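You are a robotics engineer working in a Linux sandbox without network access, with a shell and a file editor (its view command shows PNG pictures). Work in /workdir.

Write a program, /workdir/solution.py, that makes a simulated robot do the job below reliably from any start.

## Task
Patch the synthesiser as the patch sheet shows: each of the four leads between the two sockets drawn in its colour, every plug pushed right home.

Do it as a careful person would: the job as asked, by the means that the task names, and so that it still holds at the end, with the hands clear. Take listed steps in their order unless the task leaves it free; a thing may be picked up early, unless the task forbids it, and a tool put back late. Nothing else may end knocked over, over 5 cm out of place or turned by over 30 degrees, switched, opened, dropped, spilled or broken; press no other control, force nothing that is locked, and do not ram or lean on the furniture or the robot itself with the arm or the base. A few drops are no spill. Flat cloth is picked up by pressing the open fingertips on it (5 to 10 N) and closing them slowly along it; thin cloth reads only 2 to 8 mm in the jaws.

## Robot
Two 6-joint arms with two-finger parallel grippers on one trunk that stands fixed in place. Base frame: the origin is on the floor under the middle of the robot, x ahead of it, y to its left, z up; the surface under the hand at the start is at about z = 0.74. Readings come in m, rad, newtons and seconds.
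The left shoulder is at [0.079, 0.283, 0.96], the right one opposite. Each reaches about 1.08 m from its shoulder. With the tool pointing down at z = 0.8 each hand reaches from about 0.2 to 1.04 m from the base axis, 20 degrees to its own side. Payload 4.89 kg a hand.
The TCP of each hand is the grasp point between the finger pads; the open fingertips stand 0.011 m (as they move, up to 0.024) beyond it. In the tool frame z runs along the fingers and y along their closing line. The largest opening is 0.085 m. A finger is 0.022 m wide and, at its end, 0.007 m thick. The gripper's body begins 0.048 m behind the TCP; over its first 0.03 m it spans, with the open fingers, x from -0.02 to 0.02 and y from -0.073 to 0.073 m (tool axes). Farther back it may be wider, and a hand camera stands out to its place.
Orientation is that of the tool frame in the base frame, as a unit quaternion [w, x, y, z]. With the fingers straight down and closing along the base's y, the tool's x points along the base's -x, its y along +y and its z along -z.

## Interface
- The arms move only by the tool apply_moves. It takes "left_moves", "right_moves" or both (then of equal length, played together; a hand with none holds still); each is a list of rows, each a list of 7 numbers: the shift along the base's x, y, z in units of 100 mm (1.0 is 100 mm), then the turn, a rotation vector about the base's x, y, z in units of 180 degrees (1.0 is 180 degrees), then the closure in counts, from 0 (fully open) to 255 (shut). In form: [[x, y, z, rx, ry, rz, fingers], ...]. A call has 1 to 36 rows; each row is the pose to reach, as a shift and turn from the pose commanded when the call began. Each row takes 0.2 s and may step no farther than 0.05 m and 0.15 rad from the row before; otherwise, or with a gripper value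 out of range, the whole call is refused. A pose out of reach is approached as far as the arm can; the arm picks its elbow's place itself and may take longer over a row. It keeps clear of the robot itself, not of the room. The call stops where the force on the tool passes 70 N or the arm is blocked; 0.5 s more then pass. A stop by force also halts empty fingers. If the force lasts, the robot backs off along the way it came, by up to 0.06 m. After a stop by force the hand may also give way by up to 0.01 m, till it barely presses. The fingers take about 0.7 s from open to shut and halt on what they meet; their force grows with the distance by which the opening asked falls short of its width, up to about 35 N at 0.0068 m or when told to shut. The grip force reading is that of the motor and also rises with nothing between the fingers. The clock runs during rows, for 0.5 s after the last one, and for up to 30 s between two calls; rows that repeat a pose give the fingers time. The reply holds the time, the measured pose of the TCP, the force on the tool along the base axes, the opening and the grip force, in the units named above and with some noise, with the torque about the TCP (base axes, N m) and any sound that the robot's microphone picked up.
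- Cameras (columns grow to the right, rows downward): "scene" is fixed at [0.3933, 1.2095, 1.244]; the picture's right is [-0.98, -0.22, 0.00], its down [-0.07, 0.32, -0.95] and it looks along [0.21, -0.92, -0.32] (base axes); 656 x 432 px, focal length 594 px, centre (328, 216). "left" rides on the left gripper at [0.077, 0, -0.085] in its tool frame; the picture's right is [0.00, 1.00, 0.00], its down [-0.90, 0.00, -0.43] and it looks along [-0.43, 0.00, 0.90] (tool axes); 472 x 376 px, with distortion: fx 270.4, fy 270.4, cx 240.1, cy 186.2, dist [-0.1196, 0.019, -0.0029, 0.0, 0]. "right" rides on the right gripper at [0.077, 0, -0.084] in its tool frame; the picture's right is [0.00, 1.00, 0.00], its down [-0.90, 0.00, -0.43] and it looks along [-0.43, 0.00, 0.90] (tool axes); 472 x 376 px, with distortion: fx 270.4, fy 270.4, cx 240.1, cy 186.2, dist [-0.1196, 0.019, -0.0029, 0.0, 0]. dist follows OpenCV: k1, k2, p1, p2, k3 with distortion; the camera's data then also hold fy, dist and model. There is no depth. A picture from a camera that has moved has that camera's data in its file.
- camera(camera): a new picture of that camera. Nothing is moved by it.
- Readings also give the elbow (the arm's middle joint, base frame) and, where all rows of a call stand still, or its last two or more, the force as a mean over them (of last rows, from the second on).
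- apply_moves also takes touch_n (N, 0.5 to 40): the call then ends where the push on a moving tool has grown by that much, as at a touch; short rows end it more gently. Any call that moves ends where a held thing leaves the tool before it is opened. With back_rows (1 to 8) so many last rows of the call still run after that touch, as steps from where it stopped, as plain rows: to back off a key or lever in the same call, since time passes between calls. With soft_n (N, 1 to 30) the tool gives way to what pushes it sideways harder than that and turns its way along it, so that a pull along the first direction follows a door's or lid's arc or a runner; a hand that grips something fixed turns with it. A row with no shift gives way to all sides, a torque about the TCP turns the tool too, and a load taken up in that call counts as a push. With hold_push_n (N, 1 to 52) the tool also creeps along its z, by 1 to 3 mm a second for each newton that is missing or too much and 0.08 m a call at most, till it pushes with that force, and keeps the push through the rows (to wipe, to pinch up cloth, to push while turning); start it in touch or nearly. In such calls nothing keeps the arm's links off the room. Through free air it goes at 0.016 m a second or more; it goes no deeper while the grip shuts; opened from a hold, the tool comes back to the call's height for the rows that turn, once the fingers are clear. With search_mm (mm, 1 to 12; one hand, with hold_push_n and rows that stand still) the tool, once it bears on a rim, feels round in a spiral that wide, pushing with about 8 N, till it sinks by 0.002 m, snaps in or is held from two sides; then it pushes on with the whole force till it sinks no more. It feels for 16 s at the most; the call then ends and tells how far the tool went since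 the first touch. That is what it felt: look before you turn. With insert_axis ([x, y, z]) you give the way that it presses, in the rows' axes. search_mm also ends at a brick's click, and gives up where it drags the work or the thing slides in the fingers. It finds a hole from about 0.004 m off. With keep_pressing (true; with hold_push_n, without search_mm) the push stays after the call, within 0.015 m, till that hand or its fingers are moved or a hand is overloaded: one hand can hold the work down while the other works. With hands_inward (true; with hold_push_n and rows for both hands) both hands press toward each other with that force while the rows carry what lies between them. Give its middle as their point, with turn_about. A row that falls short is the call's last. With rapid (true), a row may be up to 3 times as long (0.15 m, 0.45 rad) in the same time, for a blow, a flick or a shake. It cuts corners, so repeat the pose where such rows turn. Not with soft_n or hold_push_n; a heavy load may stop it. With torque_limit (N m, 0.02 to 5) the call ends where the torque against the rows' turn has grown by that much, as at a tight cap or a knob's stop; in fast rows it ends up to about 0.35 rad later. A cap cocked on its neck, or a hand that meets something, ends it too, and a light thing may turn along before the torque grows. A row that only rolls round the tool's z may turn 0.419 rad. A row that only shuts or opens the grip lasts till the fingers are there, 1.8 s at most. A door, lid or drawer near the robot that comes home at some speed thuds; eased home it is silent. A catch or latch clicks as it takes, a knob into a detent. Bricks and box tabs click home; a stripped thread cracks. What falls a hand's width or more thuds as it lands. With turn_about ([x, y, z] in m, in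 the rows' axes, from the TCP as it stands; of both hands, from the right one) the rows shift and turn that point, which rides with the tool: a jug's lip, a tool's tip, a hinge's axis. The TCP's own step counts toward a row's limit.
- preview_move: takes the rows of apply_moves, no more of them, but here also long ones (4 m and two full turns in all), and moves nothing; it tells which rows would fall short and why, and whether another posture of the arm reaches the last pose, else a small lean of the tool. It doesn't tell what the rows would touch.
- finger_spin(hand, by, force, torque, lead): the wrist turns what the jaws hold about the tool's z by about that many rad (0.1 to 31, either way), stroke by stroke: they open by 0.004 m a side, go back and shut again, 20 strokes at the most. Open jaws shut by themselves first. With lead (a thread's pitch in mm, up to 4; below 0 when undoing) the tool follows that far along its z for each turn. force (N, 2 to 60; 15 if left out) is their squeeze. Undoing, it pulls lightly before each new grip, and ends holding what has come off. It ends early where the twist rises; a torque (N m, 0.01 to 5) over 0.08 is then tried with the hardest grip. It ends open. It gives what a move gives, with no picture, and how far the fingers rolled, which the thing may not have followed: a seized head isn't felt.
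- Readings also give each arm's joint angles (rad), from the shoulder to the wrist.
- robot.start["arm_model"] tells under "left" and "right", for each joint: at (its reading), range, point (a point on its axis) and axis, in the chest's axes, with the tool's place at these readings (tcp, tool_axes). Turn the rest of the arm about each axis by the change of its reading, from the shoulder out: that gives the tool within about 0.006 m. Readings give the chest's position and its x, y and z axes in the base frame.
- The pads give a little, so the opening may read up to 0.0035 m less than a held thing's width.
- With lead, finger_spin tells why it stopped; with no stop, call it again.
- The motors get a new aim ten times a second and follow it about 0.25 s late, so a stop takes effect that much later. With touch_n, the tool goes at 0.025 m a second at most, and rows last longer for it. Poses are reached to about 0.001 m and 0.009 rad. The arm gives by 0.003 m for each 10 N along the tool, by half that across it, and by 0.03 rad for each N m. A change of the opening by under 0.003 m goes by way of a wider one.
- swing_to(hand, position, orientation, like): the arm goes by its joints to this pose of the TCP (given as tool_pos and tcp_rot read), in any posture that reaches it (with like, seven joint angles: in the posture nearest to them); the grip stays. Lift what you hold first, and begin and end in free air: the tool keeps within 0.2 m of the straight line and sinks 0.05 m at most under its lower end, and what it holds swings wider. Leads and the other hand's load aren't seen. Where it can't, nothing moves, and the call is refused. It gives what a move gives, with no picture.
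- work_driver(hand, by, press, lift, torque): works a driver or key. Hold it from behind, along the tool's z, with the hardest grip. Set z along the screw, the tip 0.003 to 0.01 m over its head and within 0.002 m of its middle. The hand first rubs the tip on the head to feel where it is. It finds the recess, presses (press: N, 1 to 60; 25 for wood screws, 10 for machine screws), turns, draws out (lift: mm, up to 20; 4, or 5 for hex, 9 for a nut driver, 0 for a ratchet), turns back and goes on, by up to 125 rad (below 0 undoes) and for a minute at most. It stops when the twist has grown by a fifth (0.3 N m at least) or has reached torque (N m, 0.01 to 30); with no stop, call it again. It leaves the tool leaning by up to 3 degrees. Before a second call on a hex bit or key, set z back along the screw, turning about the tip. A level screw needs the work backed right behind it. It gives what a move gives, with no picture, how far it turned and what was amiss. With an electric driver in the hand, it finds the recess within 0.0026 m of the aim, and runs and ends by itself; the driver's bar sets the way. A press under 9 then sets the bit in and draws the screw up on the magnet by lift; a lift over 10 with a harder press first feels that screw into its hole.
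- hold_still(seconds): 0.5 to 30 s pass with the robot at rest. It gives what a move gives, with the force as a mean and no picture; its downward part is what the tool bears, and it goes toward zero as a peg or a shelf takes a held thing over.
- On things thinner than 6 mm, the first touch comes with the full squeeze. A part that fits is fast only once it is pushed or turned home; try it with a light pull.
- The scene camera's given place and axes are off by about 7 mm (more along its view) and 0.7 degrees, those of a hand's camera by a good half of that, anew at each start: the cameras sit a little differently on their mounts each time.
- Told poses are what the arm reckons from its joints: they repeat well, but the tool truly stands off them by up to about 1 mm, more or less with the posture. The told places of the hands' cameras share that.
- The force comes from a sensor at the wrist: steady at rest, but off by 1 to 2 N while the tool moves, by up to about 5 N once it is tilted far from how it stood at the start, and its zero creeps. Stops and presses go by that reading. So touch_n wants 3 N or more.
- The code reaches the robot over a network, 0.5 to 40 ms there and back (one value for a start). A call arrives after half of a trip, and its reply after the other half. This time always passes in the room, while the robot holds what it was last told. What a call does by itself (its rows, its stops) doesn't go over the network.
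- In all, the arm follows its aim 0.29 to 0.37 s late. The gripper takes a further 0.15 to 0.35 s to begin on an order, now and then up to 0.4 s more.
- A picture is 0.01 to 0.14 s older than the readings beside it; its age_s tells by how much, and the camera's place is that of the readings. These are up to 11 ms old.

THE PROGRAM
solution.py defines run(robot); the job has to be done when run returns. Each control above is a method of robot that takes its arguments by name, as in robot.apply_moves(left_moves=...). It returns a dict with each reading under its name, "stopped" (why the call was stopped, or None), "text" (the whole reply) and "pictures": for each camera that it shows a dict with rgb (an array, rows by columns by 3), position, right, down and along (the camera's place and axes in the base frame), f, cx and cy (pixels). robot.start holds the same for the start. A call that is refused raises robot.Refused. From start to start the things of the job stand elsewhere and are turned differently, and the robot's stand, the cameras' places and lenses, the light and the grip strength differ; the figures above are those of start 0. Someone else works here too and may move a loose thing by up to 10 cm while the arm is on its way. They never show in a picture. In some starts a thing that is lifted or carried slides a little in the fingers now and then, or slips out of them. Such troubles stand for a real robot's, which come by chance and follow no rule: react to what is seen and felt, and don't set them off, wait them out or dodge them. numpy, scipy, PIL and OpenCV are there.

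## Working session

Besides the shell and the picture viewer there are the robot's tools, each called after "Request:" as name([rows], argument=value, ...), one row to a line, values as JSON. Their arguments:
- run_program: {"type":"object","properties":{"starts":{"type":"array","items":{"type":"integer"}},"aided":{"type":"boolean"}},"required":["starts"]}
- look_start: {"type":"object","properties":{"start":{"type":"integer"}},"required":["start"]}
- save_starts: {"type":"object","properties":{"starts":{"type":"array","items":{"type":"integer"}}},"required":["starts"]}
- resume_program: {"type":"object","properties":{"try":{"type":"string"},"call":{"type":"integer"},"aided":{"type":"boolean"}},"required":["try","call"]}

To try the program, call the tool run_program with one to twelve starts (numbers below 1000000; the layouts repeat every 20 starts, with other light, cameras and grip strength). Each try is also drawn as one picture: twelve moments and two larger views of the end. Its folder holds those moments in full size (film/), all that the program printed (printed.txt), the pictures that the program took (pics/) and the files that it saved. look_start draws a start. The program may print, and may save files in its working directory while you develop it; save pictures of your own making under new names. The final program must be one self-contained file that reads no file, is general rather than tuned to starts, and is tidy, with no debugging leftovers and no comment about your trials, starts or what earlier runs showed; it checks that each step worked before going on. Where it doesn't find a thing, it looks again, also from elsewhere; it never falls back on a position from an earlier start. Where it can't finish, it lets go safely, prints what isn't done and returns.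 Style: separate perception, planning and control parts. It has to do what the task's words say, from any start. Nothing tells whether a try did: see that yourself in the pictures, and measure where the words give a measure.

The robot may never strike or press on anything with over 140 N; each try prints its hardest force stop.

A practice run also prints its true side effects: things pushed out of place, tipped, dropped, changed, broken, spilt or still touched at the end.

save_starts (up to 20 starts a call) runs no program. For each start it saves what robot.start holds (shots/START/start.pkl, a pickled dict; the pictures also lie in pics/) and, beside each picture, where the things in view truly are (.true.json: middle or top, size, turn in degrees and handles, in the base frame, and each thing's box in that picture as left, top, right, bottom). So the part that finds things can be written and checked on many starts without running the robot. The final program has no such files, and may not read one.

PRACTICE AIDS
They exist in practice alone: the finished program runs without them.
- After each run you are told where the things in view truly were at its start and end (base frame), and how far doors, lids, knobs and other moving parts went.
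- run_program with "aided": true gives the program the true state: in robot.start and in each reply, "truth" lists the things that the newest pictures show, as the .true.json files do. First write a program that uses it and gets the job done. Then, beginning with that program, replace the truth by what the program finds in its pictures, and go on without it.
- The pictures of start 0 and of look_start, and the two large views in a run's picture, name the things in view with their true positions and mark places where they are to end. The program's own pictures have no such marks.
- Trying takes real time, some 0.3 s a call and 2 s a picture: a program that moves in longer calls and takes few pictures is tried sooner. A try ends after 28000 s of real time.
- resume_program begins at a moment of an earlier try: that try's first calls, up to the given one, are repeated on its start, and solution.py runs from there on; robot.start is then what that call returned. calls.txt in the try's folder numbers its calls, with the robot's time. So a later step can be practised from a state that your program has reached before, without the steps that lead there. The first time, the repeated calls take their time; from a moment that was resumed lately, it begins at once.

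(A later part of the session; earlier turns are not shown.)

Request:
run_program(starts=[500,501,502,503,504,505,506,507,508,509,510,511])

```text
start 500: the program ran to its end; ended at 847 s after 385 calls; force stops 0; side effects: none; picture: runs/012_start500/film.png
truly, at the start (base frame, m): blue patch lead middle [0.543, 0.331, 0.743]; blue jack plug middle [0.65, 0.326, 0.747], turned 73.0 degrees; blue jack plug middle [0.634, 0.274, 0.747], turned 73.0 degrees; yellow patch lead middle [0.564, 0.158, 0.745]; yellow jack plug middle [0.656, 0.217, 0.747], turned 111.0 degrees; yellow jack plug middle [0.671, 0.165, 0.747], turned 107.0 degrees; green patch lead middle [0.585, 0.092, 0.743]; green jack plug middle [0.692, 0.102, 0.747], turned 81.0 degrees; green jack plug middle [0.683, 0.048, 0.747], turned 81.0 degrees; red patch lead middle [0.532, -0.001, 0.743]; red jack plug middle [0.638, -0.023, 0.747], turned 64.0 degrees; red jack plug middle [0.614, -0.072, 0.747], turned 64.0 degrees; synthesiser gain knob middle [0.833, -0.045, 0.822], turned to 135.0 degrees (shut 0.0, open 270.0); synthesiser decay knob middle [0.832, 0.012, 0.822], turned to 135.0 degrees (shut 0.0, open 270.0); synthesiser rate knob middle [0.828, 0.278, 0.822], turned to 135.0 degrees (shut 0.0, open 270.0); synthesiser tune knob middle [0.829, 0.221, 0.822], turned to 135.0 degrees (shut 0.0, open 270.0)
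truly, at the end (base frame, m): blue patch lead middle [0.658, 0.008, 0.757]; blue jack plug middle [0.759, 0.049, 0.774], turned 91.0 degrees; blue jack plug middle [0.76, -0.027, 0.774], turned 91.0 degrees; yellow patch lead middle [0.666, 0.181, 0.756]; yellow jack plug middle [0.756, 0.277, 0.774], turned 91.0 degrees; yellow jack plug middle [0.759, 0.087, 0.774], turned 91.0 degrees; green patch lead middle [0.658, -0.029, 0.758]; green jack plug middle [0.76, 0.011, 0.774], turned 91.0 degrees; green jack plug middle [0.761, -0.065, 0.774], turned 91.0 degrees; red patch lead middle [0.656, 0.165, 0.757]; red jack plug middle [0.757, 0.201, 0.774], turned 91.0 degrees; red jack plug middle [0.758, 0.125, 0.774], turned 91.0 degrees
truly, parts that move: synthesiser gain knob turns from 0 (shut) to 270 (open) degrees: 135 at the start, 135 to 135 on the way, 135 at the end; synthesiser decay knob turns from 0 (shut) to 270 (open) degrees: 135 at the start, 135 to 135 on the way, 135 at the end; synthesiser rate knob turns from 0 (shut) to 270 (open) degrees: 135 at the start, 135 to 135 on the way, 135 at the end; synthesiser tune knob turns from 0 (shut) to 270 (open) degrees: 135 at the start, 135 to 135 on the way, 135 at the end; synthesiser shape knob turns from 0 (shut) to 270 (open) degrees: 135 at the start, 135 to 135 on the way, 135 at the end; synthesiser cutoff knob turns from 0 (shut) to 270 (open) degrees: 135 at the start, 135 to 135 on the way, 135 at the end; synthesiser peak knob turns from 0 (shut) to 270 (open) degrees: 135 at the start, 135 to 135 on the way, 135 at the end
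All four leads are patched and pushed home.

start 501: the program ran to its end; ended at 832 s after 381 calls; force stops 0; side effects: none; picture: runs/012_start501/film.png
truly, at the start (base frame, m): blue patch lead middle [0.51, 0.254, 0.743]; blue jack plug middle [0.617, 0.261, 0.747], turned 80.0 degrees; blue jack plug middle [0.607, 0.208, 0.747], turned 80.0 degrees; yellow patch lead middle [0.497, 0.074, 0.745]; yellow jack plug middle [0.592, 0.124, 0.747], turned 104.0 degrees; yellow jack plug middle [0.604, 0.072, 0.747], turned 103.0 degrees; green patch lead middle [0.537, 0.032, 0.743]; green jack plug middle [0.642, 0.009, 0.747], turned 63.0 degrees; green jack plug middle [0.617, -0.039, 0.747], turned 63.0 degrees; red patch lead middle [0.533, -0.194, 0.743]; red jack plug middle [0.626, -0.141, 0.747], turned 106.0 degrees; red jack plug middle [0.64, -0.192, 0.747], turned 106.0 degrees; synthesiser rate knob middle [0.777, 0.191, 0.822], turned to 135.0 degrees (shut 0.0, open 270.0); synthesiser tune knob middle [0.777, 0.134, 0.822], turned to 135.0 degrees (shut 0.0, open 270.0); synthesiser shape knob middle [0.777, 0.077, 0.822], turned to 135.0 degrees (shut 0.0, open 270.0); synthesiser gain knob middle [0.777, -0.132, 0.822], turned to 135.0 degrees (shut 0.0, open 270.0)
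truly, at the end (base frame, m): blue patch lead middle [0.603, -0.075, 0.758]; blue jack plug middle [0.704, -0.037, 0.774], turned 90.0 degrees; blue jack plug middle [0.704, -0.113, 0.774], turned 90.0 degrees; yellow patch lead middle [0.613, 0.097, 0.756]; yellow jack plug middle [0.704, 0.191, 0.774], turned 90.0 degrees; yellow jack plug middle [0.704, 0.001, 0.774], turned 90.0 degrees; green patch lead middle [0.602, -0.112, 0.757]; green jack plug middle [0.704, -0.075, 0.774], turned 90.0 degrees; green jack plug middle [0.704, -0.151, 0.774], turned 90.0 degrees; red patch lead middle [0.602, 0.08, 0.757]; red jack plug middle [0.704, 0.115, 0.774], turned 90.0 degrees; red jack plug middle [0.704, 0.039, 0.774], turned 90.0 degrees
truly, parts that move: synthesiser rate knob turns from 0 (shut) to 270 (open) degrees: 135 at the start, 135 to 135 on the way, 135 at the end; synthesiser tune knob turns from 0 (shut) to 270 (open) degrees: 135 at the start, 135 to 135 on the way, 135 at the end; synthesiser shape knob turns from 0 (shut) to 270 (open) degrees: 135 at the start, 135 to 135 on the way, 135 at the end; synthesiser gain knob turns from 0 (shut) to 270 (open) degrees: 135 at the start, 135 to 135 on the way, 135 at the end; synthesiser cutoff knob turns from 0 (shut) to 270 (open) degrees: 135 at the start, 135 to 135 on the way, 135 at the end; synthesiser peak knob turns from 0 (shut) to 270 (open) degrees: 135 at the start, 135 to 135 on the way, 135 at the end; synthesiser decay knob turns from 0 (shut) to 270 (open) degrees: 135 at the start, 135 to 135 on the way, 135 at the end
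All four leads are patched and pushed home.

start 502: the program ran to its end; ended at 739 s after 352 calls; force stops 0; side effects: none; picture: runs/012_start502/film.png
truly, at the start (base frame, m): blue patch lead middle [0.552, 0.068, 0.743]; blue jack plug middle [0.641, 0.127, 0.747], turned 110.0 degrees; blue jack plug middle [0.66, 0.076, 0.747], turned 108.0 degrees; yellow patch lead middle [0.55, 0.041, 0.746]; yellow jack plug middle [0.649, 0.015, 0.747], turned 62.0 degrees; yellow jack plug middle [0.641, -0.017, 0.747], turned 70.0 degrees; green patch lead middle [0.569, -0.125, 0.743]; green jack plug middle [0.676, -0.117, 0.747], turned 80.0 degrees; green jack plug middle [0.666, -0.17, 0.747], turned 80.0 degrees; red patch lead middle [0.559, -0.244, 0.743]; red jack plug middle [0.665, -0.226, 0.747], turned 85.0 degrees; red jack plug middle [0.661, -0.279, 0.747], turned 85.0 degrees; synthesiser gain knob middle [0.823, -0.264, 0.822], turned to 135.0 degrees (shut 0.0, open 270.0); synthesiser decay knob middle [0.823, -0.207, 0.822], turned to 135.0 degrees (shut 0.0, open 270.0); synthesiser peak knob middle [0.823, -0.158, 0.822], turned to 135.0 degrees (shut 0.0, open 270.0); synthesiser rate knob middle [0.822, 0.059, 0.822], turned to 135.0 degrees (shut 0.0, open 270.0)
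truly, at the end (base frame, m): blue patch lead middle [0.648, -0.208, 0.758]; blue jack plug middle [0.75, -0.169, 0.774], turned 90.0 degrees; blue jack plug middle [0.75, -0.245, 0.774], turned 90.0 degrees; yellow patch lead middle [0.658, -0.036, 0.757]; yellow jack plug middle [0.75, 0.059, 0.774], turned 90.0 degrees; yellow jack plug middle [0.75, -0.131, 0.774], turned 90.0 degrees; green patch lead middle [0.648, -0.246, 0.759]; green jack plug middle [0.75, -0.207, 0.774], turned 90.0 degrees; green jack plug middle [0.75, -0.283, 0.774], turned 90.0 degrees; red patch lead middle [0.648, -0.052, 0.757]; red jack plug middle [0.75, -0.017, 0.774], turned 90.0 degrees; red jack plug middle [0.75, -0.093, 0.774], turned 90.0 degrees
truly, parts that move: synthesiser gain knob turns from 0 (shut) to 270 (open) degrees: 135 at the start, 135 to 135 on the way, 135 at the end; synthesiser decay knob turns from 0 (shut) to 270 (open) degrees: 135 at the start, 135 to 135 on the way, 135 at the end; synthesiser peak knob turns from 0 (shut) to 270 (open) degrees: 135 at the start, 135 to 135 on the way, 135 at the end; synthesiser rate knob turns from 0 (shut) to 270 (open) degrees: 135 at the start, 135 to 135 on the way, 135 at the end; synthesiser tune knob turns from 0 (shut) to 270 (open) degrees: 135 at the start, 135 to 135 on the way, 135 at the end; synthesiser shape knob turns from 0 (shut) to 270 (open) degrees: 135 at the start, 135 to 135 on the way, 135 at the end; synthesiser cutoff knob turns from 0 (shut) to 270 (open) degrees: 135 at the start, 135 to 135 on the way, 135 at the end
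All four leads are patched and pushed home.

start 503: the program ran to its end; ended at 862 s after 413 calls; force stops 0; side effects: none; picture: runs/012_start503/film.png
truly, at the start (base frame, m): blue patch lead middle [0.586, 0.147, 0.743]; blue jack plug middle [0.69, 0.125, 0.747], turned 64.0 degrees; blue jack plug middle [0.667, 0.077, 0.747], turned 64.0 degrees; yellow patch lead middle [0.63, -0.013, 0.743]; yellow jack plug middle [0.732, 0.02, 0.747], turned 94.0 degrees; yellow jack plug middle [0.736, -0.034, 0.747], turned 94.0 degrees; green patch lead middle [0.632, -0.108, 0.746]; green jack plug middle [0.74, -0.079, 0.747], turned 91.0 degrees; green jack plug middle [0.731, -0.135, 0.747], turned 93.0 degrees; red patch lead middle [0.622, -0.189, 0.745]; red jack plug middle [0.724, -0.202, 0.747], turned 67.0 degrees; red jack plug middle [0.716, -0.246, 0.747], turned 74.0 degrees; synthesiser gain knob middle [0.874, -0.202, 0.822], turned to 135.0 degrees (shut 0.0, open 270.0); synthesiser decay knob middle [0.877, -0.146, 0.822], turned to 135.0 degrees (shut 0.0, open 270.0); synthesiser peak knob middle [0.879, -0.096, 0.822], turned to 135.0 degrees (shut 0.0, open 270.0); synthesiser rate knob middle [0.888, 0.12, 0.822], turned to 135.0 degrees (shut 0.0, open 270.0)
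truly, at the end (base frame, m): blue patch lead middle [0.703, -0.137, 0.758]; blue jack plug middle [0.806, -0.104, 0.774], turned 87.0 degrees; blue jack plug middle [0.802, -0.18, 0.774], turned 87.0 degrees; yellow patch lead middle [0.72, 0.031, 0.756]; yellow jack plug middle [0.816, 0.123, 0.774], turned 88.0 degrees; yellow jack plug middle [0.807, -0.066, 0.774], turned 87.0 degrees; green patch lead middle [0.701, -0.177, 0.76]; green jack plug middle [0.801, -0.218, 0.774], turned -93.0 degrees; green jack plug middle [0.804, -0.142, 0.774], turned -93.0 degrees; red patch lead middle [0.709, 0.013, 0.757]; red jack plug middle [0.813, 0.047, 0.774], turned 88.0 degrees; red jack plug middle [0.809, -0.028, 0.774], turned 87.0 degrees
truly, parts that move: synthesiser gain knob turns from 0 (shut) to 270 (open) degrees: 135 at the start, 135 to 135 on the way, 135 at the end; synthesiser decay knob turns from 0 (shut) to 270 (open) degrees: 135 at the start, 135 to 135 on the way, 135 at the end; synthesiser peak knob turns from 0 (shut) to 270 (open) degrees: 135 at the start, 135 to 135 on the way, 135 at the end; synthesiser rate knob turns from 0 (shut) to 270 (open) degrees: 135 at the start, 135 to 135 on the way, 135 at the end; synthesiser tune knob turns from 0 (shut) to 270 (open) degrees: 135 at the start, 135 to 135 on the way, 135 at the end; synthesiser shape knob turns from 0 (shut) to 270 (open) degrees: 135 at the start, 135 to 135 on the way, 135 at the end; synthesiser cutoff knob turns from 0 (shut) to 270 (open) degrees: 135 at the start, 135 to 135 on the way, 135 at the end
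All four leads are patched and pushed home.

start 504: the program ran to its end; ended at 727 s after 352 calls; force stops 0; side effects: none; picture: runs/012_start504/film.png
truly, at the start (base frame, m): blue patch lead middle [0.556, 0.295, 0.743]; blue jack plug middle [0.663, 0.28, 0.747], turned 68.0 degrees; blue jack plug middle [0.643, 0.23, 0.747], turned 68.0 degrees; yellow patch lead middle [0.573, 0.124, 0.743]; yellow jack plug middle [0.676, 0.153, 0.747], turned 92.0 degrees; yellow jack plug middle [0.677, 0.099, 0.747], turned 92.0 degrees; green patch lead middle [0.543, -0.019, 0.743]; green jack plug middle [0.635, 0.036, 0.747], turned 106.0 degrees; green jack plug middle [0.65, -0.016, 0.747], turned 106.0 degrees; red patch lead middle [0.521, -0.117, 0.743]; red jack plug middle [0.621, -0.078, 0.747], turned 97.0 degrees; red jack plug middle [0.628, -0.131, 0.747], turned 97.0 degrees; synthesiser rate knob middle [0.817, 0.229, 0.822], turned to 135.0 degrees (shut 0.0, open 270.0); synthesiser tune knob middle [0.819, 0.172, 0.822], turned to 135.0 degrees (shut 0.0, open 270.0); synthesiser shape knob middle [0.82, 0.115, 0.822], turned to 135.0 degrees (shut 0.0, open 270.0); synthesiser cutoff knob middle [0.822, 0.065, 0.822], turned to 135.0 degrees (shut 0.0, open 270.0)
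truly, at the end (base frame, m): blue patch lead middle [0.651, -0.043, 0.758]; blue jack plug middle [0.751, -0.002, 0.774], turned 92.0 degrees; blue jack plug middle [0.753, -0.077, 0.774], turned 92.0 degrees; yellow patch lead middle [0.655, 0.129, 0.762]; yellow jack plug middle [0.744, 0.226, 0.774], turned 92.0 degrees; yellow jack plug middle [0.75, 0.037, 0.774], turned 91.0 degrees; green patch lead middle [0.651, -0.08, 0.757]; green jack plug middle [0.752, -0.039, 0.774], turned 92.0 degrees; green jack plug middle [0.754, -0.115, 0.774], turned 92.0 degrees; red patch lead middle [0.646, 0.111, 0.757]; red jack plug middle [0.747, 0.15, 0.774], turned 92.0 degrees; red jack plug middle [0.749, 0.075, 0.774], turned 92.0 degrees
truly, parts that move: synthesiser rate knob turns from 0 (shut) to 270 (open) degrees: 135 at the start, 135 to 135 on the way, 135 at the end; synthesiser tune knob turns from 0 (shut) to 270 (open) degrees: 135 at the start, 135 to 135 on the way, 135 at the end; synthesiser shape knob turns from 0 (shut) to 270 (open) degrees: 135 at the start, 135 to 135 on the way, 135 at the end; synthesiser cutoff knob turns from 0 (shut) to 270 (open) degrees: 135 at the start, 135 to 135 on the way, 135 at the end; synthesiser peak knob turns from 0 (shut) to 270 (open) degrees: 135 at the start, 135 to 135 on the way, 135 at the end; synthesiser decay knob turns from 0 (shut) to 270 (open) degrees: 135 at the start, 135 to 135 on the way, 135 at the end; synthesiser gain knob turns from 0 (shut) to 270 (open) degrees: 135 at the start, 135 to 135 on the way, 135 at the end
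All four leads are patched and pushed home.

start 505: the program ran to its end; ended at 743 s after 350 calls; force stops 0; side effects: none; picture: runs/012_start505/film.png
truly, at the start (base frame, m): blue patch lead middle [0.467, 0.13, 0.743]; blue jack plug middle [0.573, 0.144, 0.747], turned 83.0 degrees; blue jack plug middle [0.567, 0.09, 0.747], turned 83.0 degrees; yellow patch lead middle [0.524, 0.015, 0.743]; yellow jack plug middle [0.626, 0.049, 0.747], turned 95.0 degrees; yellow jack plug middle [0.63, -0.005, 0.747], turned 95.0 degrees; green patch lead middle [0.536, -0.152, 0.743]; green jack plug middle [0.62, -0.084, 0.747], turned 115.0 degrees; green jack plug middle [0.642, -0.133, 0.747], turned 114.0 degrees; red patch lead middle [0.479, -0.24, 0.743]; red jack plug middle [0.577, -0.193, 0.747], turned 102.0 degrees; red jack plug middle [0.585, -0.243, 0.747], turned 103.0 degrees; synthesiser rate knob middle [0.769, 0.165, 0.822], turned to 135.0 degrees (shut 0.0, open 270.0); synthesiser gain knob middle [0.78, -0.158, 0.822], turned to 135.0 degrees (shut 0.0, open 270.0); synthesiser tune knob middle [0.771, 0.108, 0.822], turned to 135.0 degrees (shut 0.0, open 270.0); synthesiser decay knob middle [0.778, -0.101, 0.822], turned to 135.0 degrees (shut 0.0, open 270.0)
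truly, at the end (base frame, m): blue patch lead middle [0.604, -0.104, 0.758]; blue jack plug middle [0.704, -0.065, 0.774], turned 92.0 degrees; blue jack plug middle [0.707, -0.141, 0.774], turned 92.0 degrees; yellow patch lead middle [0.609, 0.063, 0.756]; yellow jack plug middle [0.697, 0.163, 0.774], turned 92.0 degrees; yellow jack plug middle [0.703, -0.027, 0.774], turned 92.0 degrees; green patch lead middle [0.605, -0.145, 0.758]; green jack plug middle [0.706, -0.103, 0.774], turned 92.0 degrees; green jack plug middle [0.708, -0.179, 0.774], turned 92.0 degrees; red patch lead middle [0.598, 0.048, 0.758]; red jack plug middle [0.699, 0.087, 0.774], turned 92.0 degrees; red jack plug middle [0.702, 0.011, 0.774], turned 92.0 degrees
truly, parts that move: synthesiser rate knob turns from 0 (shut) to 270 (open) degrees: 135 at the start, 135 to 135 on the way, 135 at the end; synthesiser gain knob turns from 0 (shut) to 270 (open) degrees: 135 at the start, 135 to 135 on the way, 135 at the end; synthesiser tune knob turns from 0 (shut) to 270 (open) degrees: 135 at the start, 135 to 135 on the way, 135 at the end; synthesiser decay knob turns from 0 (shut) to 270 (open) degrees: 135 at the start, 135 to 135 on the way, 135 at the end; synthesiser shape knob turns from 0 (shut) to 270 (open) degrees: 135 at the start, 135 to 135 on the way, 135 at the end; synthesiser cutoff knob turns from 0 (shut) to 270 (open) degrees: 135 at the start, 135 to 135 on the way, 135 at the end; synthesiser peak knob turns from 0 (shut) to 270 (open) degrees: 135 at the start, 135 to 135 on the way, 135 at the end
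All four leads are patched and pushed home.

start 506: the program ran to its end; ended at 812 s after 386 calls; force stops 0; side effects: none; picture: runs/012_start506/film.png
truly, at the start (base frame, m): blue patch lead middle [0.602, 0.134, 0.743]; blue jack plug middle [0.709, 0.128, 0.747], turned 73.0 degrees; blue jack plug middle [0.693, 0.077, 0.747], turned 73.0 degrees; yellow patch lead middle [0.632, -0.033, 0.743]; yellow jack plug middle [0.733, 0.005, 0.747], turned 96.0 degrees; yellow jack plug middle [0.739, -0.049, 0.747], turned 96.0 degrees; green patch lead middle [0.614, -0.2, 0.745]; green jack plug middle [0.693, -0.129, 0.747], turned 117.0 degrees; green jack plug middle [0.719, -0.177, 0.747], turned 117.0 degrees; red patch lead middle [0.61, -0.245, 0.744]; red jack plug middle [0.717, -0.237, 0.747], turned 79.0 degrees; red jack plug middle [0.708, -0.291, 0.747], turned 79.0 degrees; synthesiser rate knob middle [0.881, 0.11, 0.822], turned to 135.0 degrees (shut 0.0, open 270.0); synthesiser tune knob middle [0.88, 0.053, 0.822], turned to 135.0 degrees (shut 0.0, open 270.0); synthesiser shape knob middle [0.879, -0.004, 0.822], turned to 135.0 degrees (shut 0.0, open 270.0); synthesiser cutoff knob middle [0.878, -0.054, 0.822], turned to 135.0 degrees (shut 0.0, open 270.0)
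truly, at the end (base frame, m): blue patch lead middle [0.701, -0.149, 0.758]; blue jack plug middle [0.803, -0.117, 0.774], turned 89.0 degrees; blue jack plug middle [0.802, -0.193, 0.774], turned 89.0 degrees; yellow patch lead middle [0.716, 0.017, 0.756]; yellow jack plug middle [0.809, 0.111, 0.774], turned 89.0 degrees; yellow jack plug middle [0.804, -0.078, 0.774], turned 88.0 degrees; green patch lead middle [0.7, -0.193, 0.76]; green jack plug middle [0.801, -0.231, 0.774], turned -91.0 degrees; green jack plug middle [0.803, -0.155, 0.774], turned -91.0 degrees; red patch lead middle [0.704, 0.002, 0.757]; red jack plug middle [0.807, 0.035, 0.774], turned 89.0 degrees; red jack plug middle [0.805, -0.041, 0.774], turned 89.0 degrees
truly, parts that move: synthesiser rate knob turns from 0 (shut) to 270 (open) degrees: 135 at the start, 135 to 135 on the way, 135 at the end; synthesiser tune knob turns from 0 (shut) to 270 (open) degrees: 135 at the start, 135 to 135 on the way, 135 at the end; synthesiser shape knob turns from 0 (shut) to 270 (open) degrees: 135 at the start, 135 to 135 on the way, 135 at the end; synthesiser cutoff knob turns from 0 (shut) to 270 (open) degrees: 135 at the start, 135 to 135 on the way, 135 at the end; synthesiser peak knob turns from 0 (shut) to 270 (open) degrees: 135 at the start, 135 to 135 on the way, 135 at the end; synthesiser decay knob turns from 0 (shut) to 270 (open) degrees: 135 at the start, 135 to 135 on the way, 135 at the end; synthesiser gain knob turns from 0 (shut) to 270 (open) degrees: 135 at the start, 135 to 135 on the way, 135 at the end
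All four leads are patched and pushed home.

start 507: the program ran to its end; ended at 705 s after 354 calls; force stops 0; side effects: none; picture: runs/012_start507/film.png
truly, at the start (base frame, m): blue patch lead middle [0.658, 0.382, 0.743]; blue jack plug middle [0.763, 0.402, 0.747], turned 87.0 degrees; blue jack plug middle [0.76, 0.348, 0.747], turned 87.0 degrees; yellow patch lead middle [0.554, 0.186, 0.743]; yellow jack plug middle [0.655, 0.223, 0.747], turned 96.0 degrees; yellow jack plug middle [0.66, 0.169, 0.747], turned 96.0 degrees; green patch lead middle [0.59, 0.105, 0.743]; green jack plug middle [0.697, 0.119, 0.747], turned 83.0 degrees; green jack plug middle [0.69, 0.065, 0.747], turned 83.0 degrees; red patch lead middle [0.568, -0.058, 0.743]; red jack plug middle [0.674, -0.039, 0.747], turned 85.0 degrees; red jack plug middle [0.67, -0.093, 0.747], turned 85.0 degrees; synthesiser gain knob middle [0.828, -0.048, 0.822], turned to 135.0 degrees (shut 0.0, open 270.0); synthesiser decay knob middle [0.826, 0.009, 0.822], turned to 135.0 degrees (shut 0.0, open 270.0); synthesiser peak knob middle [0.824, 0.058, 0.822], turned to 135.0 degrees (shut 0.0, open 270.0); synthesiser cutoff knob middle [0.823, 0.111, 0.822], turned to 135.0 degrees (shut 0.0, open 270.0)
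truly, at the end (base frame, m): blue patch lead middle [0.652, 0.002, 0.758]; blue jack plug middle [0.752, 0.044, 0.774], turned 92.0 degrees; blue jack plug middle [0.755, -0.032, 0.774], turned 92.0 degrees; yellow patch lead middle [0.657, 0.174, 0.757]; yellow jack plug middle [0.745, 0.272, 0.774], turned 92.0 degrees; yellow jack plug middle [0.751, 0.083, 0.774], turned 91.0 degrees; green patch lead middle [0.652, -0.035, 0.758]; green jack plug middle [0.753, 0.006, 0.774], turned 92.0 degrees; green jack plug middle [0.756, -0.07, 0.774], turned 92.0 degrees; red patch lead middle [0.647, 0.159, 0.757]; red jack plug middle [0.747, 0.196, 0.774], turned 92.0 degrees; red jack plug middle [0.75, 0.12, 0.774], turned 92.0 degrees
truly, parts that move: synthesiser gain knob turns from 0 (shut) to 270 (open) degrees: 135 at the start, 135 to 135 on the way, 135 at the end; synthesiser decay knob turns from 0 (shut) to 270 (open) degrees: 135 at the start, 135 to 135 on the way, 135 at the end; synthesiser peak knob turns from 0 (shut) to 270 (open) degrees: 135 at the start, 135 to 135 on the way, 135 at the end; synthesiser cutoff knob turns from 0 (shut) to 270 (open) degrees: 135 at the start, 135 to 135 on the way, 135 at the end; synthesiser rate knob turns from 0 (shut) to 270 (open) degrees: 135 at the start, 135 to 135 on the way, 135 at the end; synthesiser shape knob turns from 0 (shut) to 270 (open) degrees: 135 at the start, 135 to 135 on the way, 135 at the end; synthesiser tune knob turns from 0 (shut) to 270 (open) degrees: 135 at the start, 135 to 135 on the way, 135 at the end
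All four leads are patched and pushed home.

start 508: the program ran to its end; ended at 702 s after 346 calls; force stops 0; side effects: none; picture: runs/012_start508/film.png
truly, at the start (base frame, m): blue patch lead middle [0.619, 0.368, 0.743]; blue jack plug middle [0.721, 0.337, 0.747], turned 59.0 degrees; blue jack plug middle [0.694, 0.291, 0.747], turned 59.0 degrees; yellow patch lead middle [0.636, 0.193, 0.743]; yellow jack plug middle [0.74, 0.22, 0.747], turned 90.0 degrees; yellow jack plug middle [0.741, 0.166, 0.747], turned 90.0 degrees; green patch lead middle [0.645, 0.084, 0.743]; green jack plug middle [0.743, 0.127, 0.747], turned 99.0 degrees; green jack plug middle [0.751, 0.074, 0.747], turned 99.0 degrees; red patch lead middle [0.59, -0.077, 0.743]; red jack plug middle [0.682, -0.021, 0.747], turned 106.0 degrees; red jack plug middle [0.698, -0.073, 0.747], turned 107.0 degrees; synthesiser gain knob middle [0.881, -0.009, 0.822], turned to 135.0 degrees (shut 0.0, open 270.0); synthesiser rate knob middle [0.873, 0.314, 0.822], turned to 135.0 degrees (shut 0.0, open 270.0); synthesiser decay knob middle [0.879, 0.048, 0.822], turned to 135.0 degrees (shut 0.0, open 270.0); synthesiser tune knob middle [0.874, 0.257, 0.822], turned to 135.0 degrees (shut 0.0, open 270.0)
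truly, at the end (base frame, m): blue patch lead middle [0.705, 0.043, 0.758]; blue jack plug middle [0.806, 0.084, 0.774], turned 91.0 degrees; blue jack plug middle [0.808, 0.008, 0.774], turned 92.0 degrees; yellow patch lead middle [0.71, 0.215, 0.762]; yellow jack plug middle [0.8, 0.312, 0.774], turned 92.0 degrees; yellow jack plug middle [0.805, 0.122, 0.774], turned 91.0 degrees; green patch lead middle [0.706, 0.006, 0.757]; green jack plug middle [0.807, 0.046, 0.774], turned 91.0 degrees; green jack plug middle [0.809, -0.03, 0.774], turned 91.0 degrees; red patch lead middle [0.701, 0.196, 0.757]; red jack plug middle [0.802, 0.236, 0.774], turned 91.0 degrees; red jack plug middle [0.804, 0.16, 0.774], turned 91.0 degrees
truly, parts that move: synthesiser gain knob turns from 0 (shut) to 270 (open) degrees: 135 at the start, 135 to 135 on the way, 135 at the end; synthesiser rate knob turns from 0 (shut) to 270 (open) degrees: 135 at the start, 135 to 135 on the way, 135 at the end; synthesiser decay knob turns from 0 (shut) to 270 (open) degrees: 135 at the start, 135 to 135 on the way, 135 at the end; synthesiser tune knob turns from 0 (shut) to 270 (open) degrees: 135 at the start, 135 to 135 on the way, 135 at the end; synthesiser peak knob turns from 0 (shut) to 270 (open) degrees: 135 at the start, 135 to 135 on the way, 135 at the end; synthesiser cutoff knob turns from 0 (shut) to 270 (open) degrees: 135 at the start, 135 to 135 on the way, 135 at the end; synthesiser shape knob turns from 0 (shut) to 270 (open) degrees: 135 at the start, 135 to 135 on the way, 135 at the end
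All four leads are patched and pushed home.

start 509: the program ran to its end; ended at 710 s after 350 calls; force stops 0; side effects: none; picture: runs/012_start509/film.png
truly, at the start (base frame, m): blue patch lead middle [0.518, 0.146, 0.743]; blue jack plug middle [0.609, 0.202, 0.747], turned 108.0 degrees; blue jack plug middle [0.625, 0.151, 0.747], turned 108.0 degrees; yellow patch lead middle [0.507, -0.022, 0.743]; yellow jack plug middle [0.601, 0.029, 0.747], turned 104.0 degrees; yellow jack plug middle [0.614, -0.023, 0.747], turned 104.0 degrees; green patch lead middle [0.51, -0.105, 0.743]; green jack plug middle [0.611, -0.068, 0.747], turned 97.0 degrees; green jack plug middle [0.612, -0.104, 0.747], turned 106.0 degrees; red patch lead middle [0.514, -0.197, 0.743]; red jack plug middle [0.618, -0.174, 0.747], turned 90.0 degrees; red jack plug middle [0.619, -0.216, 0.747], turned 92.0 degrees; synthesiser rate knob middle [0.776, 0.179, 0.822], turned to 135.0 degrees (shut 0.0, open 270.0); synthesiser tune knob middle [0.776, 0.122, 0.822], turned to 135.0 degrees (shut 0.0, open 270.0); synthesiser shape knob middle [0.776, 0.065, 0.822], turned to 135.0 degrees (shut 0.0, open 270.0); synthesiser gain knob middle [0.777, -0.144, 0.822], turned to 135.0 degrees (shut 0.0, open 270.0)
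truly, at the end (base frame, m): blue patch lead middle [0.603, -0.091, 0.757]; blue jack plug middle [0.704, -0.05, 0.774], turned 90.0 degrees; blue jack plug middle [0.704, -0.126, 0.774], turned 90.0 degrees; yellow patch lead middle [0.612, 0.082, 0.758]; yellow jack plug middle [0.704, 0.178, 0.774], turned 90.0 degrees; yellow jack plug middle [0.704, -0.011, 0.774], turned 90.0 degrees; green patch lead middle [0.602, -0.125, 0.757]; green jack plug middle [0.704, -0.088, 0.774], turned 90.0 degrees; green jack plug middle [0.704, -0.163, 0.774], turned 90.0 degrees; red patch lead middle [0.602, 0.065, 0.758]; red jack plug middle [0.704, 0.102, 0.774], turned 90.0 degrees; red jack plug middle [0.704, 0.027, 0.774], turned 90.0 degrees
truly, parts that move: synthesiser rate knob turns from 0 (shut) to 270 (open) degrees: 135 at the start, 135 to 135 on the way, 135 at the end; synthesiser tune knob turns from 0 (shut) to 270 (open) degrees: 135 at the start, 135 to 135 on the way, 135 at the end; synthesiser shape knob turns from 0 (shut) to 270 (open) degrees: 135 at the start, 135 to 135 on the way, 135 at the end; synthesiser gain knob turns from 0 (shut) to 270 (open) degrees: 135 at the start, 135 to 135 on the way, 135 at the end; synthesiser cutoff knob turns from 0 (shut) to 270 (open) degrees: 135 at the start, 135 to 135 on the way, 135 at the end; synthesiser peak knob turns from 0 (shut) to 270 (open) degrees: 135 at the start, 135 to 135 on the way, 135 at the end; synthesiser decay knob turns from 0 (shut) to 270 (open) degrees: 135 at the start, 135 to 135 on the way, 135 at the end
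All four leads are patched and pushed home.

start 510: the program ran to its end; ended at 748 s after 353 calls; force stops 0; side effects: none; picture: runs/012_start510/film.png
truly, at the start (base frame, m): blue patch lead middle [0.566, 0.129, 0.743]; blue jack plug middle [0.631, 0.215, 0.747], turned 129.0 degrees; blue jack plug middle [0.664, 0.173, 0.747], turned 129.0 degrees; yellow patch lead middle [0.523, 0.024, 0.743]; yellow jack plug middle [0.609, 0.082, 0.747], turned 110.0 degrees; yellow jack plug middle [0.629, 0.045, 0.747], turned 113.0 degrees; green patch lead middle [0.512, -0.075, 0.743]; green jack plug middle [0.611, -0.034, 0.747], turned 100.0 degrees; green jack plug middle [0.616, -0.078, 0.747], turned 103.0 degrees; red patch lead middle [0.506, -0.175, 0.743]; red jack plug middle [0.603, -0.137, 0.747], turned 97.0 degrees; red jack plug middle [0.613, -0.174, 0.747], turned 103.0 degrees; synthesiser gain knob middle [0.782, -0.164, 0.822], turned to 135.0 degrees (shut 0.0, open 270.0); synthesiser decay knob middle [0.781, -0.107, 0.822], turned to 135.0 degrees (shut 0.0, open 270.0); synthesiser rate knob middle [0.779, 0.159, 0.822], turned to 135.0 degrees (shut 0.0, open 270.0); synthesiser tune knob middle [0.779, 0.102, 0.822], turned to 135.0 degrees (shut 0.0, open 270.0)
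truly, at the end (base frame, m): blue patch lead middle [0.607, -0.107, 0.758]; blue jack plug middle [0.708, -0.069, 0.774], turned 91.0 degrees; blue jack plug middle [0.709, -0.145, 0.774], turned 91.0 degrees; yellow patch lead middle [0.616, 0.063, 0.757]; yellow jack plug middle [0.706, 0.158, 0.774], turned 91.0 degrees; yellow jack plug middle [0.708, -0.031, 0.774], turned 90.0 degrees; green patch lead middle [0.607, -0.147, 0.758]; green jack plug middle [0.709, -0.108, 0.774], turned 91.0 degrees; green jack plug middle [0.709, -0.183, 0.774], turned 90.0 degrees; red patch lead middle [0.606, 0.046, 0.757]; red jack plug middle [0.707, 0.083, 0.774], turned 91.0 degrees; red jack plug middle [0.708, 0.006, 0.774], turned 91.0 degrees
truly, parts that move: synthesiser gain knob turns from 0 (shut) to 270 (open) degrees: 135 at the start, 135 to 135 on the way, 135 at the end; synthesiser decay knob turns from 0 (shut) to 270 (open) degrees: 135 at the start, 135 to 135 on the way, 135 at the end; synthesiser rate knob turns from 0 (shut) to 270 (open) degrees: 135 at the start, 135 to 135 on the way, 135 at the end; synthesiser tune knob turns from 0 (shut) to 270 (open) degrees: 135 at the start, 135 to 135 on the way, 135 at the end; synthesiser shape knob turns from 0 (shut) to 270 (open) degrees: 135 at the start, 135 to 135 on the way, 135 at the end; synthesiser cutoff knob turns from 0 (shut) to 270 (open) degrees: 135 at the start, 135 to 135 on the way, 135 at the end; synthesiser peak knob turns from 0 (shut) to 270 (open) degrees: 135 at the start, 135 to 135 on the way, 135 at the end
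All four leads are patched and pushed home.

start 511: the program ran to its end; ended at 660 s after 321 calls; force stops 0; side effects: none; picture: runs/012_start511/film.png
truly, at the start (base frame, m): blue patch lead middle [0.562, 0.166, 0.743]; blue jack plug middle [0.669, 0.154, 0.747], turned 69.0 degrees; blue jack plug middle [0.649, 0.103, 0.747], turned 69.0 degrees; yellow patch lead middle [0.555, -0.049, 0.743]; yellow jack plug middle [0.655, -0.011, 0.747], turned 96.0 degrees; yellow jack plug middle [0.661, -0.065, 0.747], turned 96.0 degrees; green patch lead middle [0.548, -0.158, 0.743]; green jack plug middle [0.649, -0.122, 0.747], turned 95.0 degrees; green jack plug middle [0.654, -0.176, 0.747], turned 95.0 degrees; red patch lead middle [0.55, -0.316, 0.743]; red jack plug middle [0.637, -0.253, 0.747], turned 111.0 degrees; red jack plug middle [0.657, -0.303, 0.747], turned 111.0 degrees; synthesiser rate knob middle [0.815, 0.094, 0.822], turned to 135.0 degrees (shut 0.0, open 270.0); synthesiser tune knob middle [0.817, 0.037, 0.822], turned to 135.0 degrees (shut 0.0, open 270.0); synthesiser shape knob middle [0.819, -0.02, 0.822], turned to 135.0 degrees (shut 0.0, open 270.0); synthesiser cutoff knob middle [0.82, -0.069, 0.822], turned to 135.0 degrees (shut 0.0, open 270.0)
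truly, at the end (base frame, m): blue patch lead middle [0.65, -0.175, 0.758]; blue jack plug middle [0.75, -0.136, 0.774], turned 92.0 degrees; blue jack plug middle [0.752, -0.212, 0.774], turned 92.0 degrees; yellow patch lead middle [0.654, -0.007, 0.758]; yellow jack plug middle [0.743, 0.092, 0.774], turned 92.0 degrees; yellow jack plug middle [0.749, -0.098, 0.774], turned 91.0 degrees; green patch lead middle [0.65, -0.216, 0.758]; green jack plug middle [0.751, -0.174, 0.774], turned 92.0 degrees; green jack plug middle [0.754, -0.25, 0.774], turned 92.0 degrees; red patch lead middle [0.645, -0.026, 0.758]; red jack plug middle [0.745, 0.016, 0.774], turned 92.0 degrees; red jack plug middle [0.748, -0.06, 0.774], turned 92.0 degrees
truly, parts that move: synthesiser rate knob turns from 0 (shut) to 270 (open) degrees: 135 at the start, 135 to 135 on the way, 135 at the end; synthesiser tune knob turns from 0 (shut) to 270 (open) degrees: 135 at the start, 135 to 135 on the way, 135 at the end; synthesiser shape knob turns from 0 (shut) to 270 (open) degrees: 135 at the start, 135 to 135 on the way, 135 at the end; synthesiser cutoff knob turns from 0 (shut) to 270 (open) degrees: 135 at the start, 135 to 135 on the way, 135 at the end; synthesiser peak knob turns from 0 (shut) to 270 (open) degrees: 135 at the start, 135 to 135 on the way, 135 at the end; synthesiser decay knob turns from 0 (shut) to 270 (open) degrees: 135 at the start, 135 to 135 on the way, 135 at the end; synthesiser gain knob turns from 0 (shut) to 270 (open) degrees: 135 at the start, 135 to 135 on the way, 135 at the end
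All four leads are patched and pushed home.
```

```bash
cd /workdir && ls runs/012_start500 runs/012_start500/film && cat runs/012_*/printed.txt | sort | uniq -c | cut -c1-200 && python - <<'E'
import glob,cv2,numpy as np
T=[]
for d in sorted(glob.glob('runs/012_*')):
    F=sorted(glob.glob(d+'/pics/*.png'),key=lambda f:int(f.split('/')[-1].split('_')[0]))
    im=cv2.imread(F[-3])[90:330];cv2.putText(im,d[-3:],(4,18),0,.6,(255,255,255),2);T.append(im)
cv2.imwrite('tmp/a.png',np.vstack([np.hstack(T[i:i+3]) for i in range(0,12,3)]))
E
```

```text
runs/012_start500:
calls.txt
film
film.png
pics
printed.txt
solution.py

runs/012_start500/film:
00_0s.png
01_30s.png
02_74s.png
03_108s.png
04_139s.png
05_209s.png
06_264s.png
07_372s.png
08_462s.png
09_572s.png
10_785s.png
11_847s.png
     12 All four leads are patched and pushed home.
```

View /workdir/tmp/a.png

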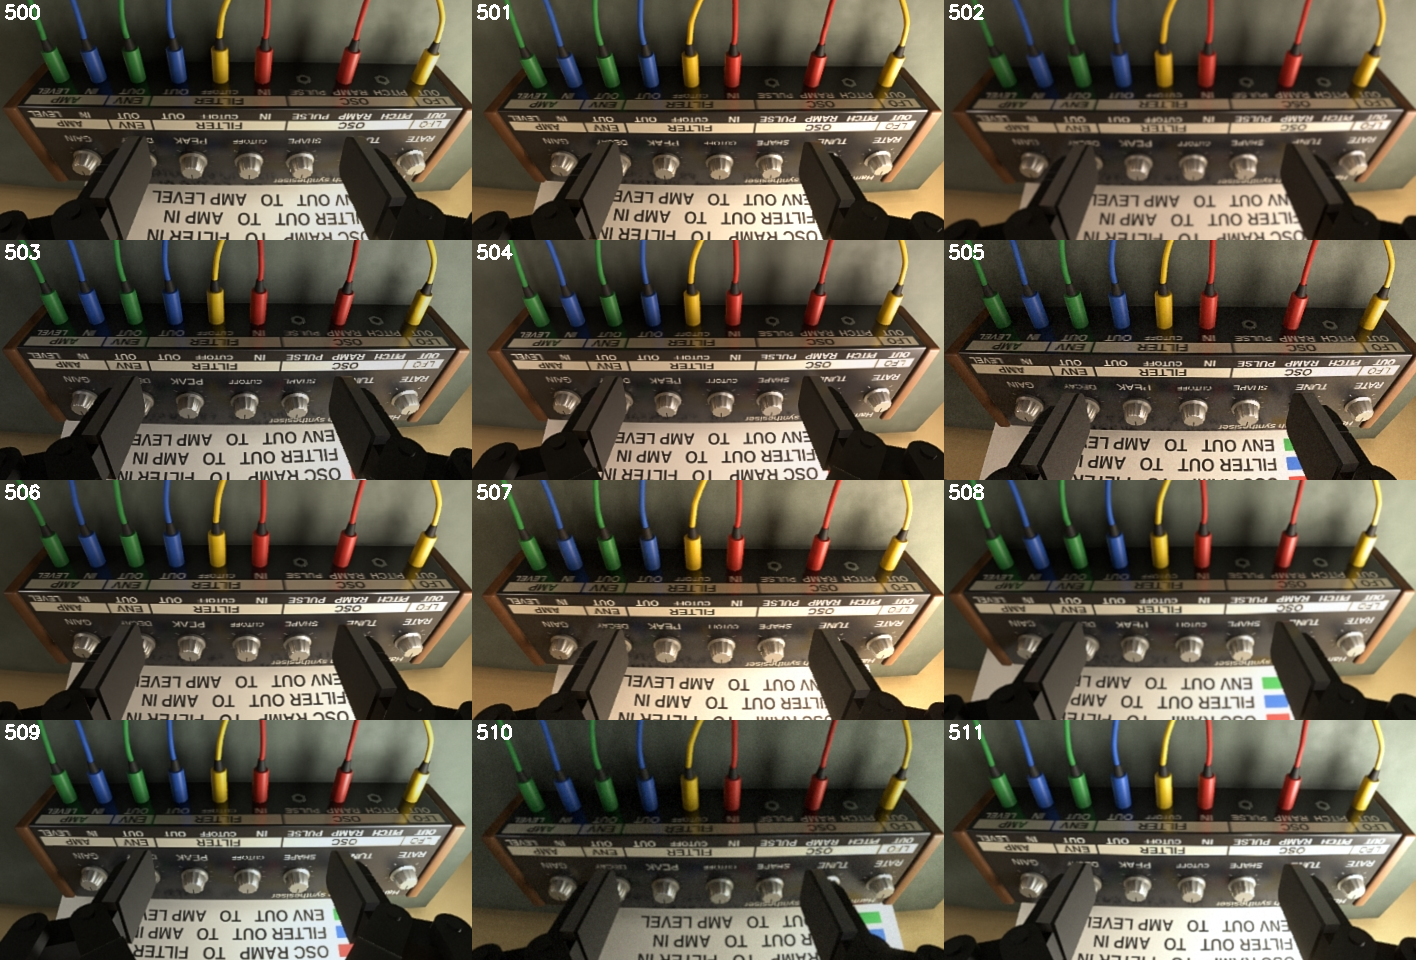

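View /workdir/runs/012_start503/film.png

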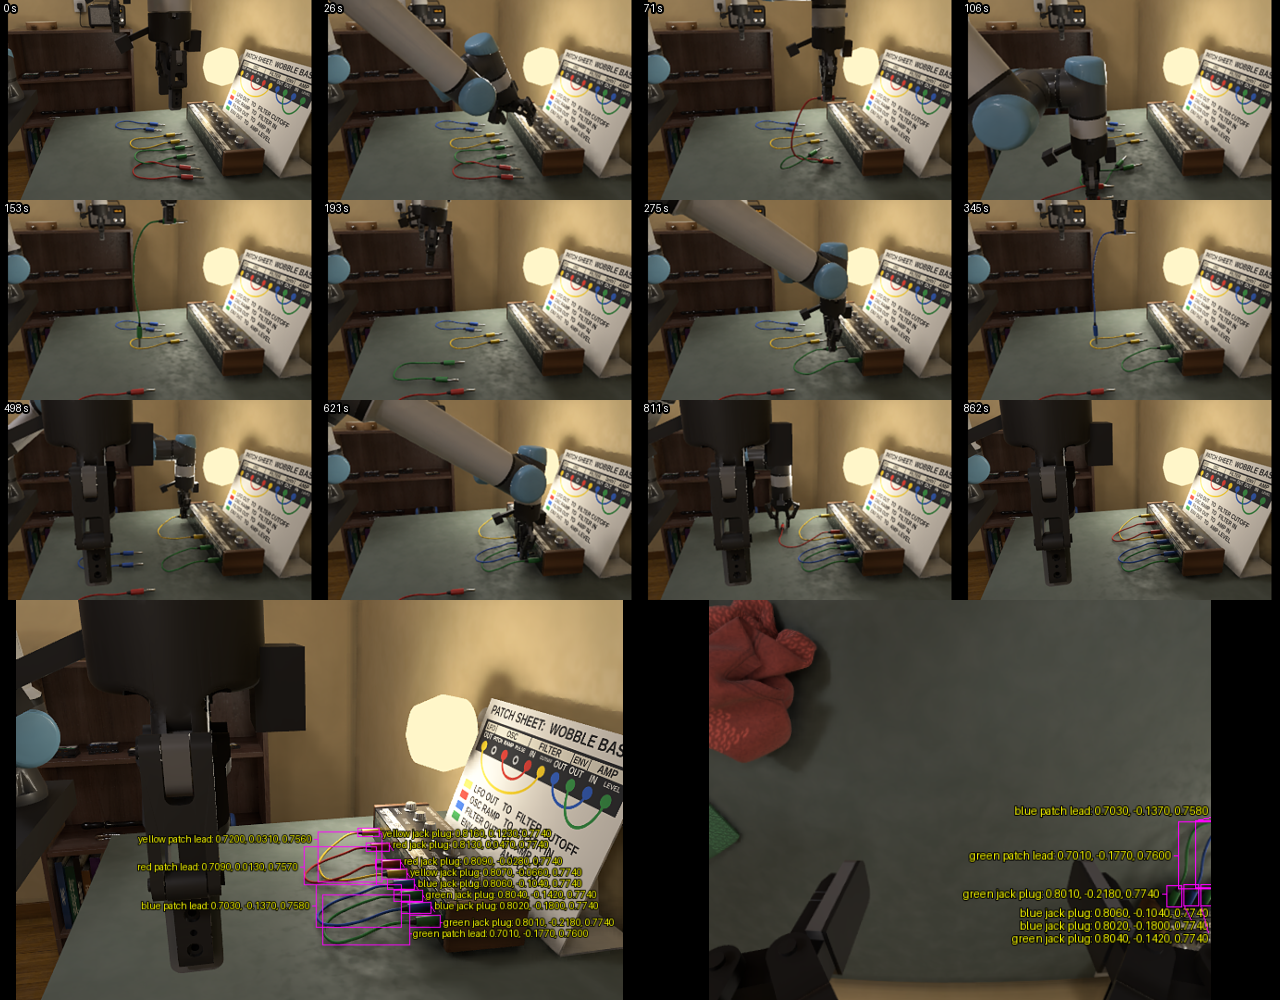

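```bash
cd /workdir && md5sum solution.py dev/final_v1.py
```

```text
affdac4b805c524bc16662ef0a380c67  solution.py
affdac4b805c524bc16662ef0a380c67  dev/final_v1.py
```

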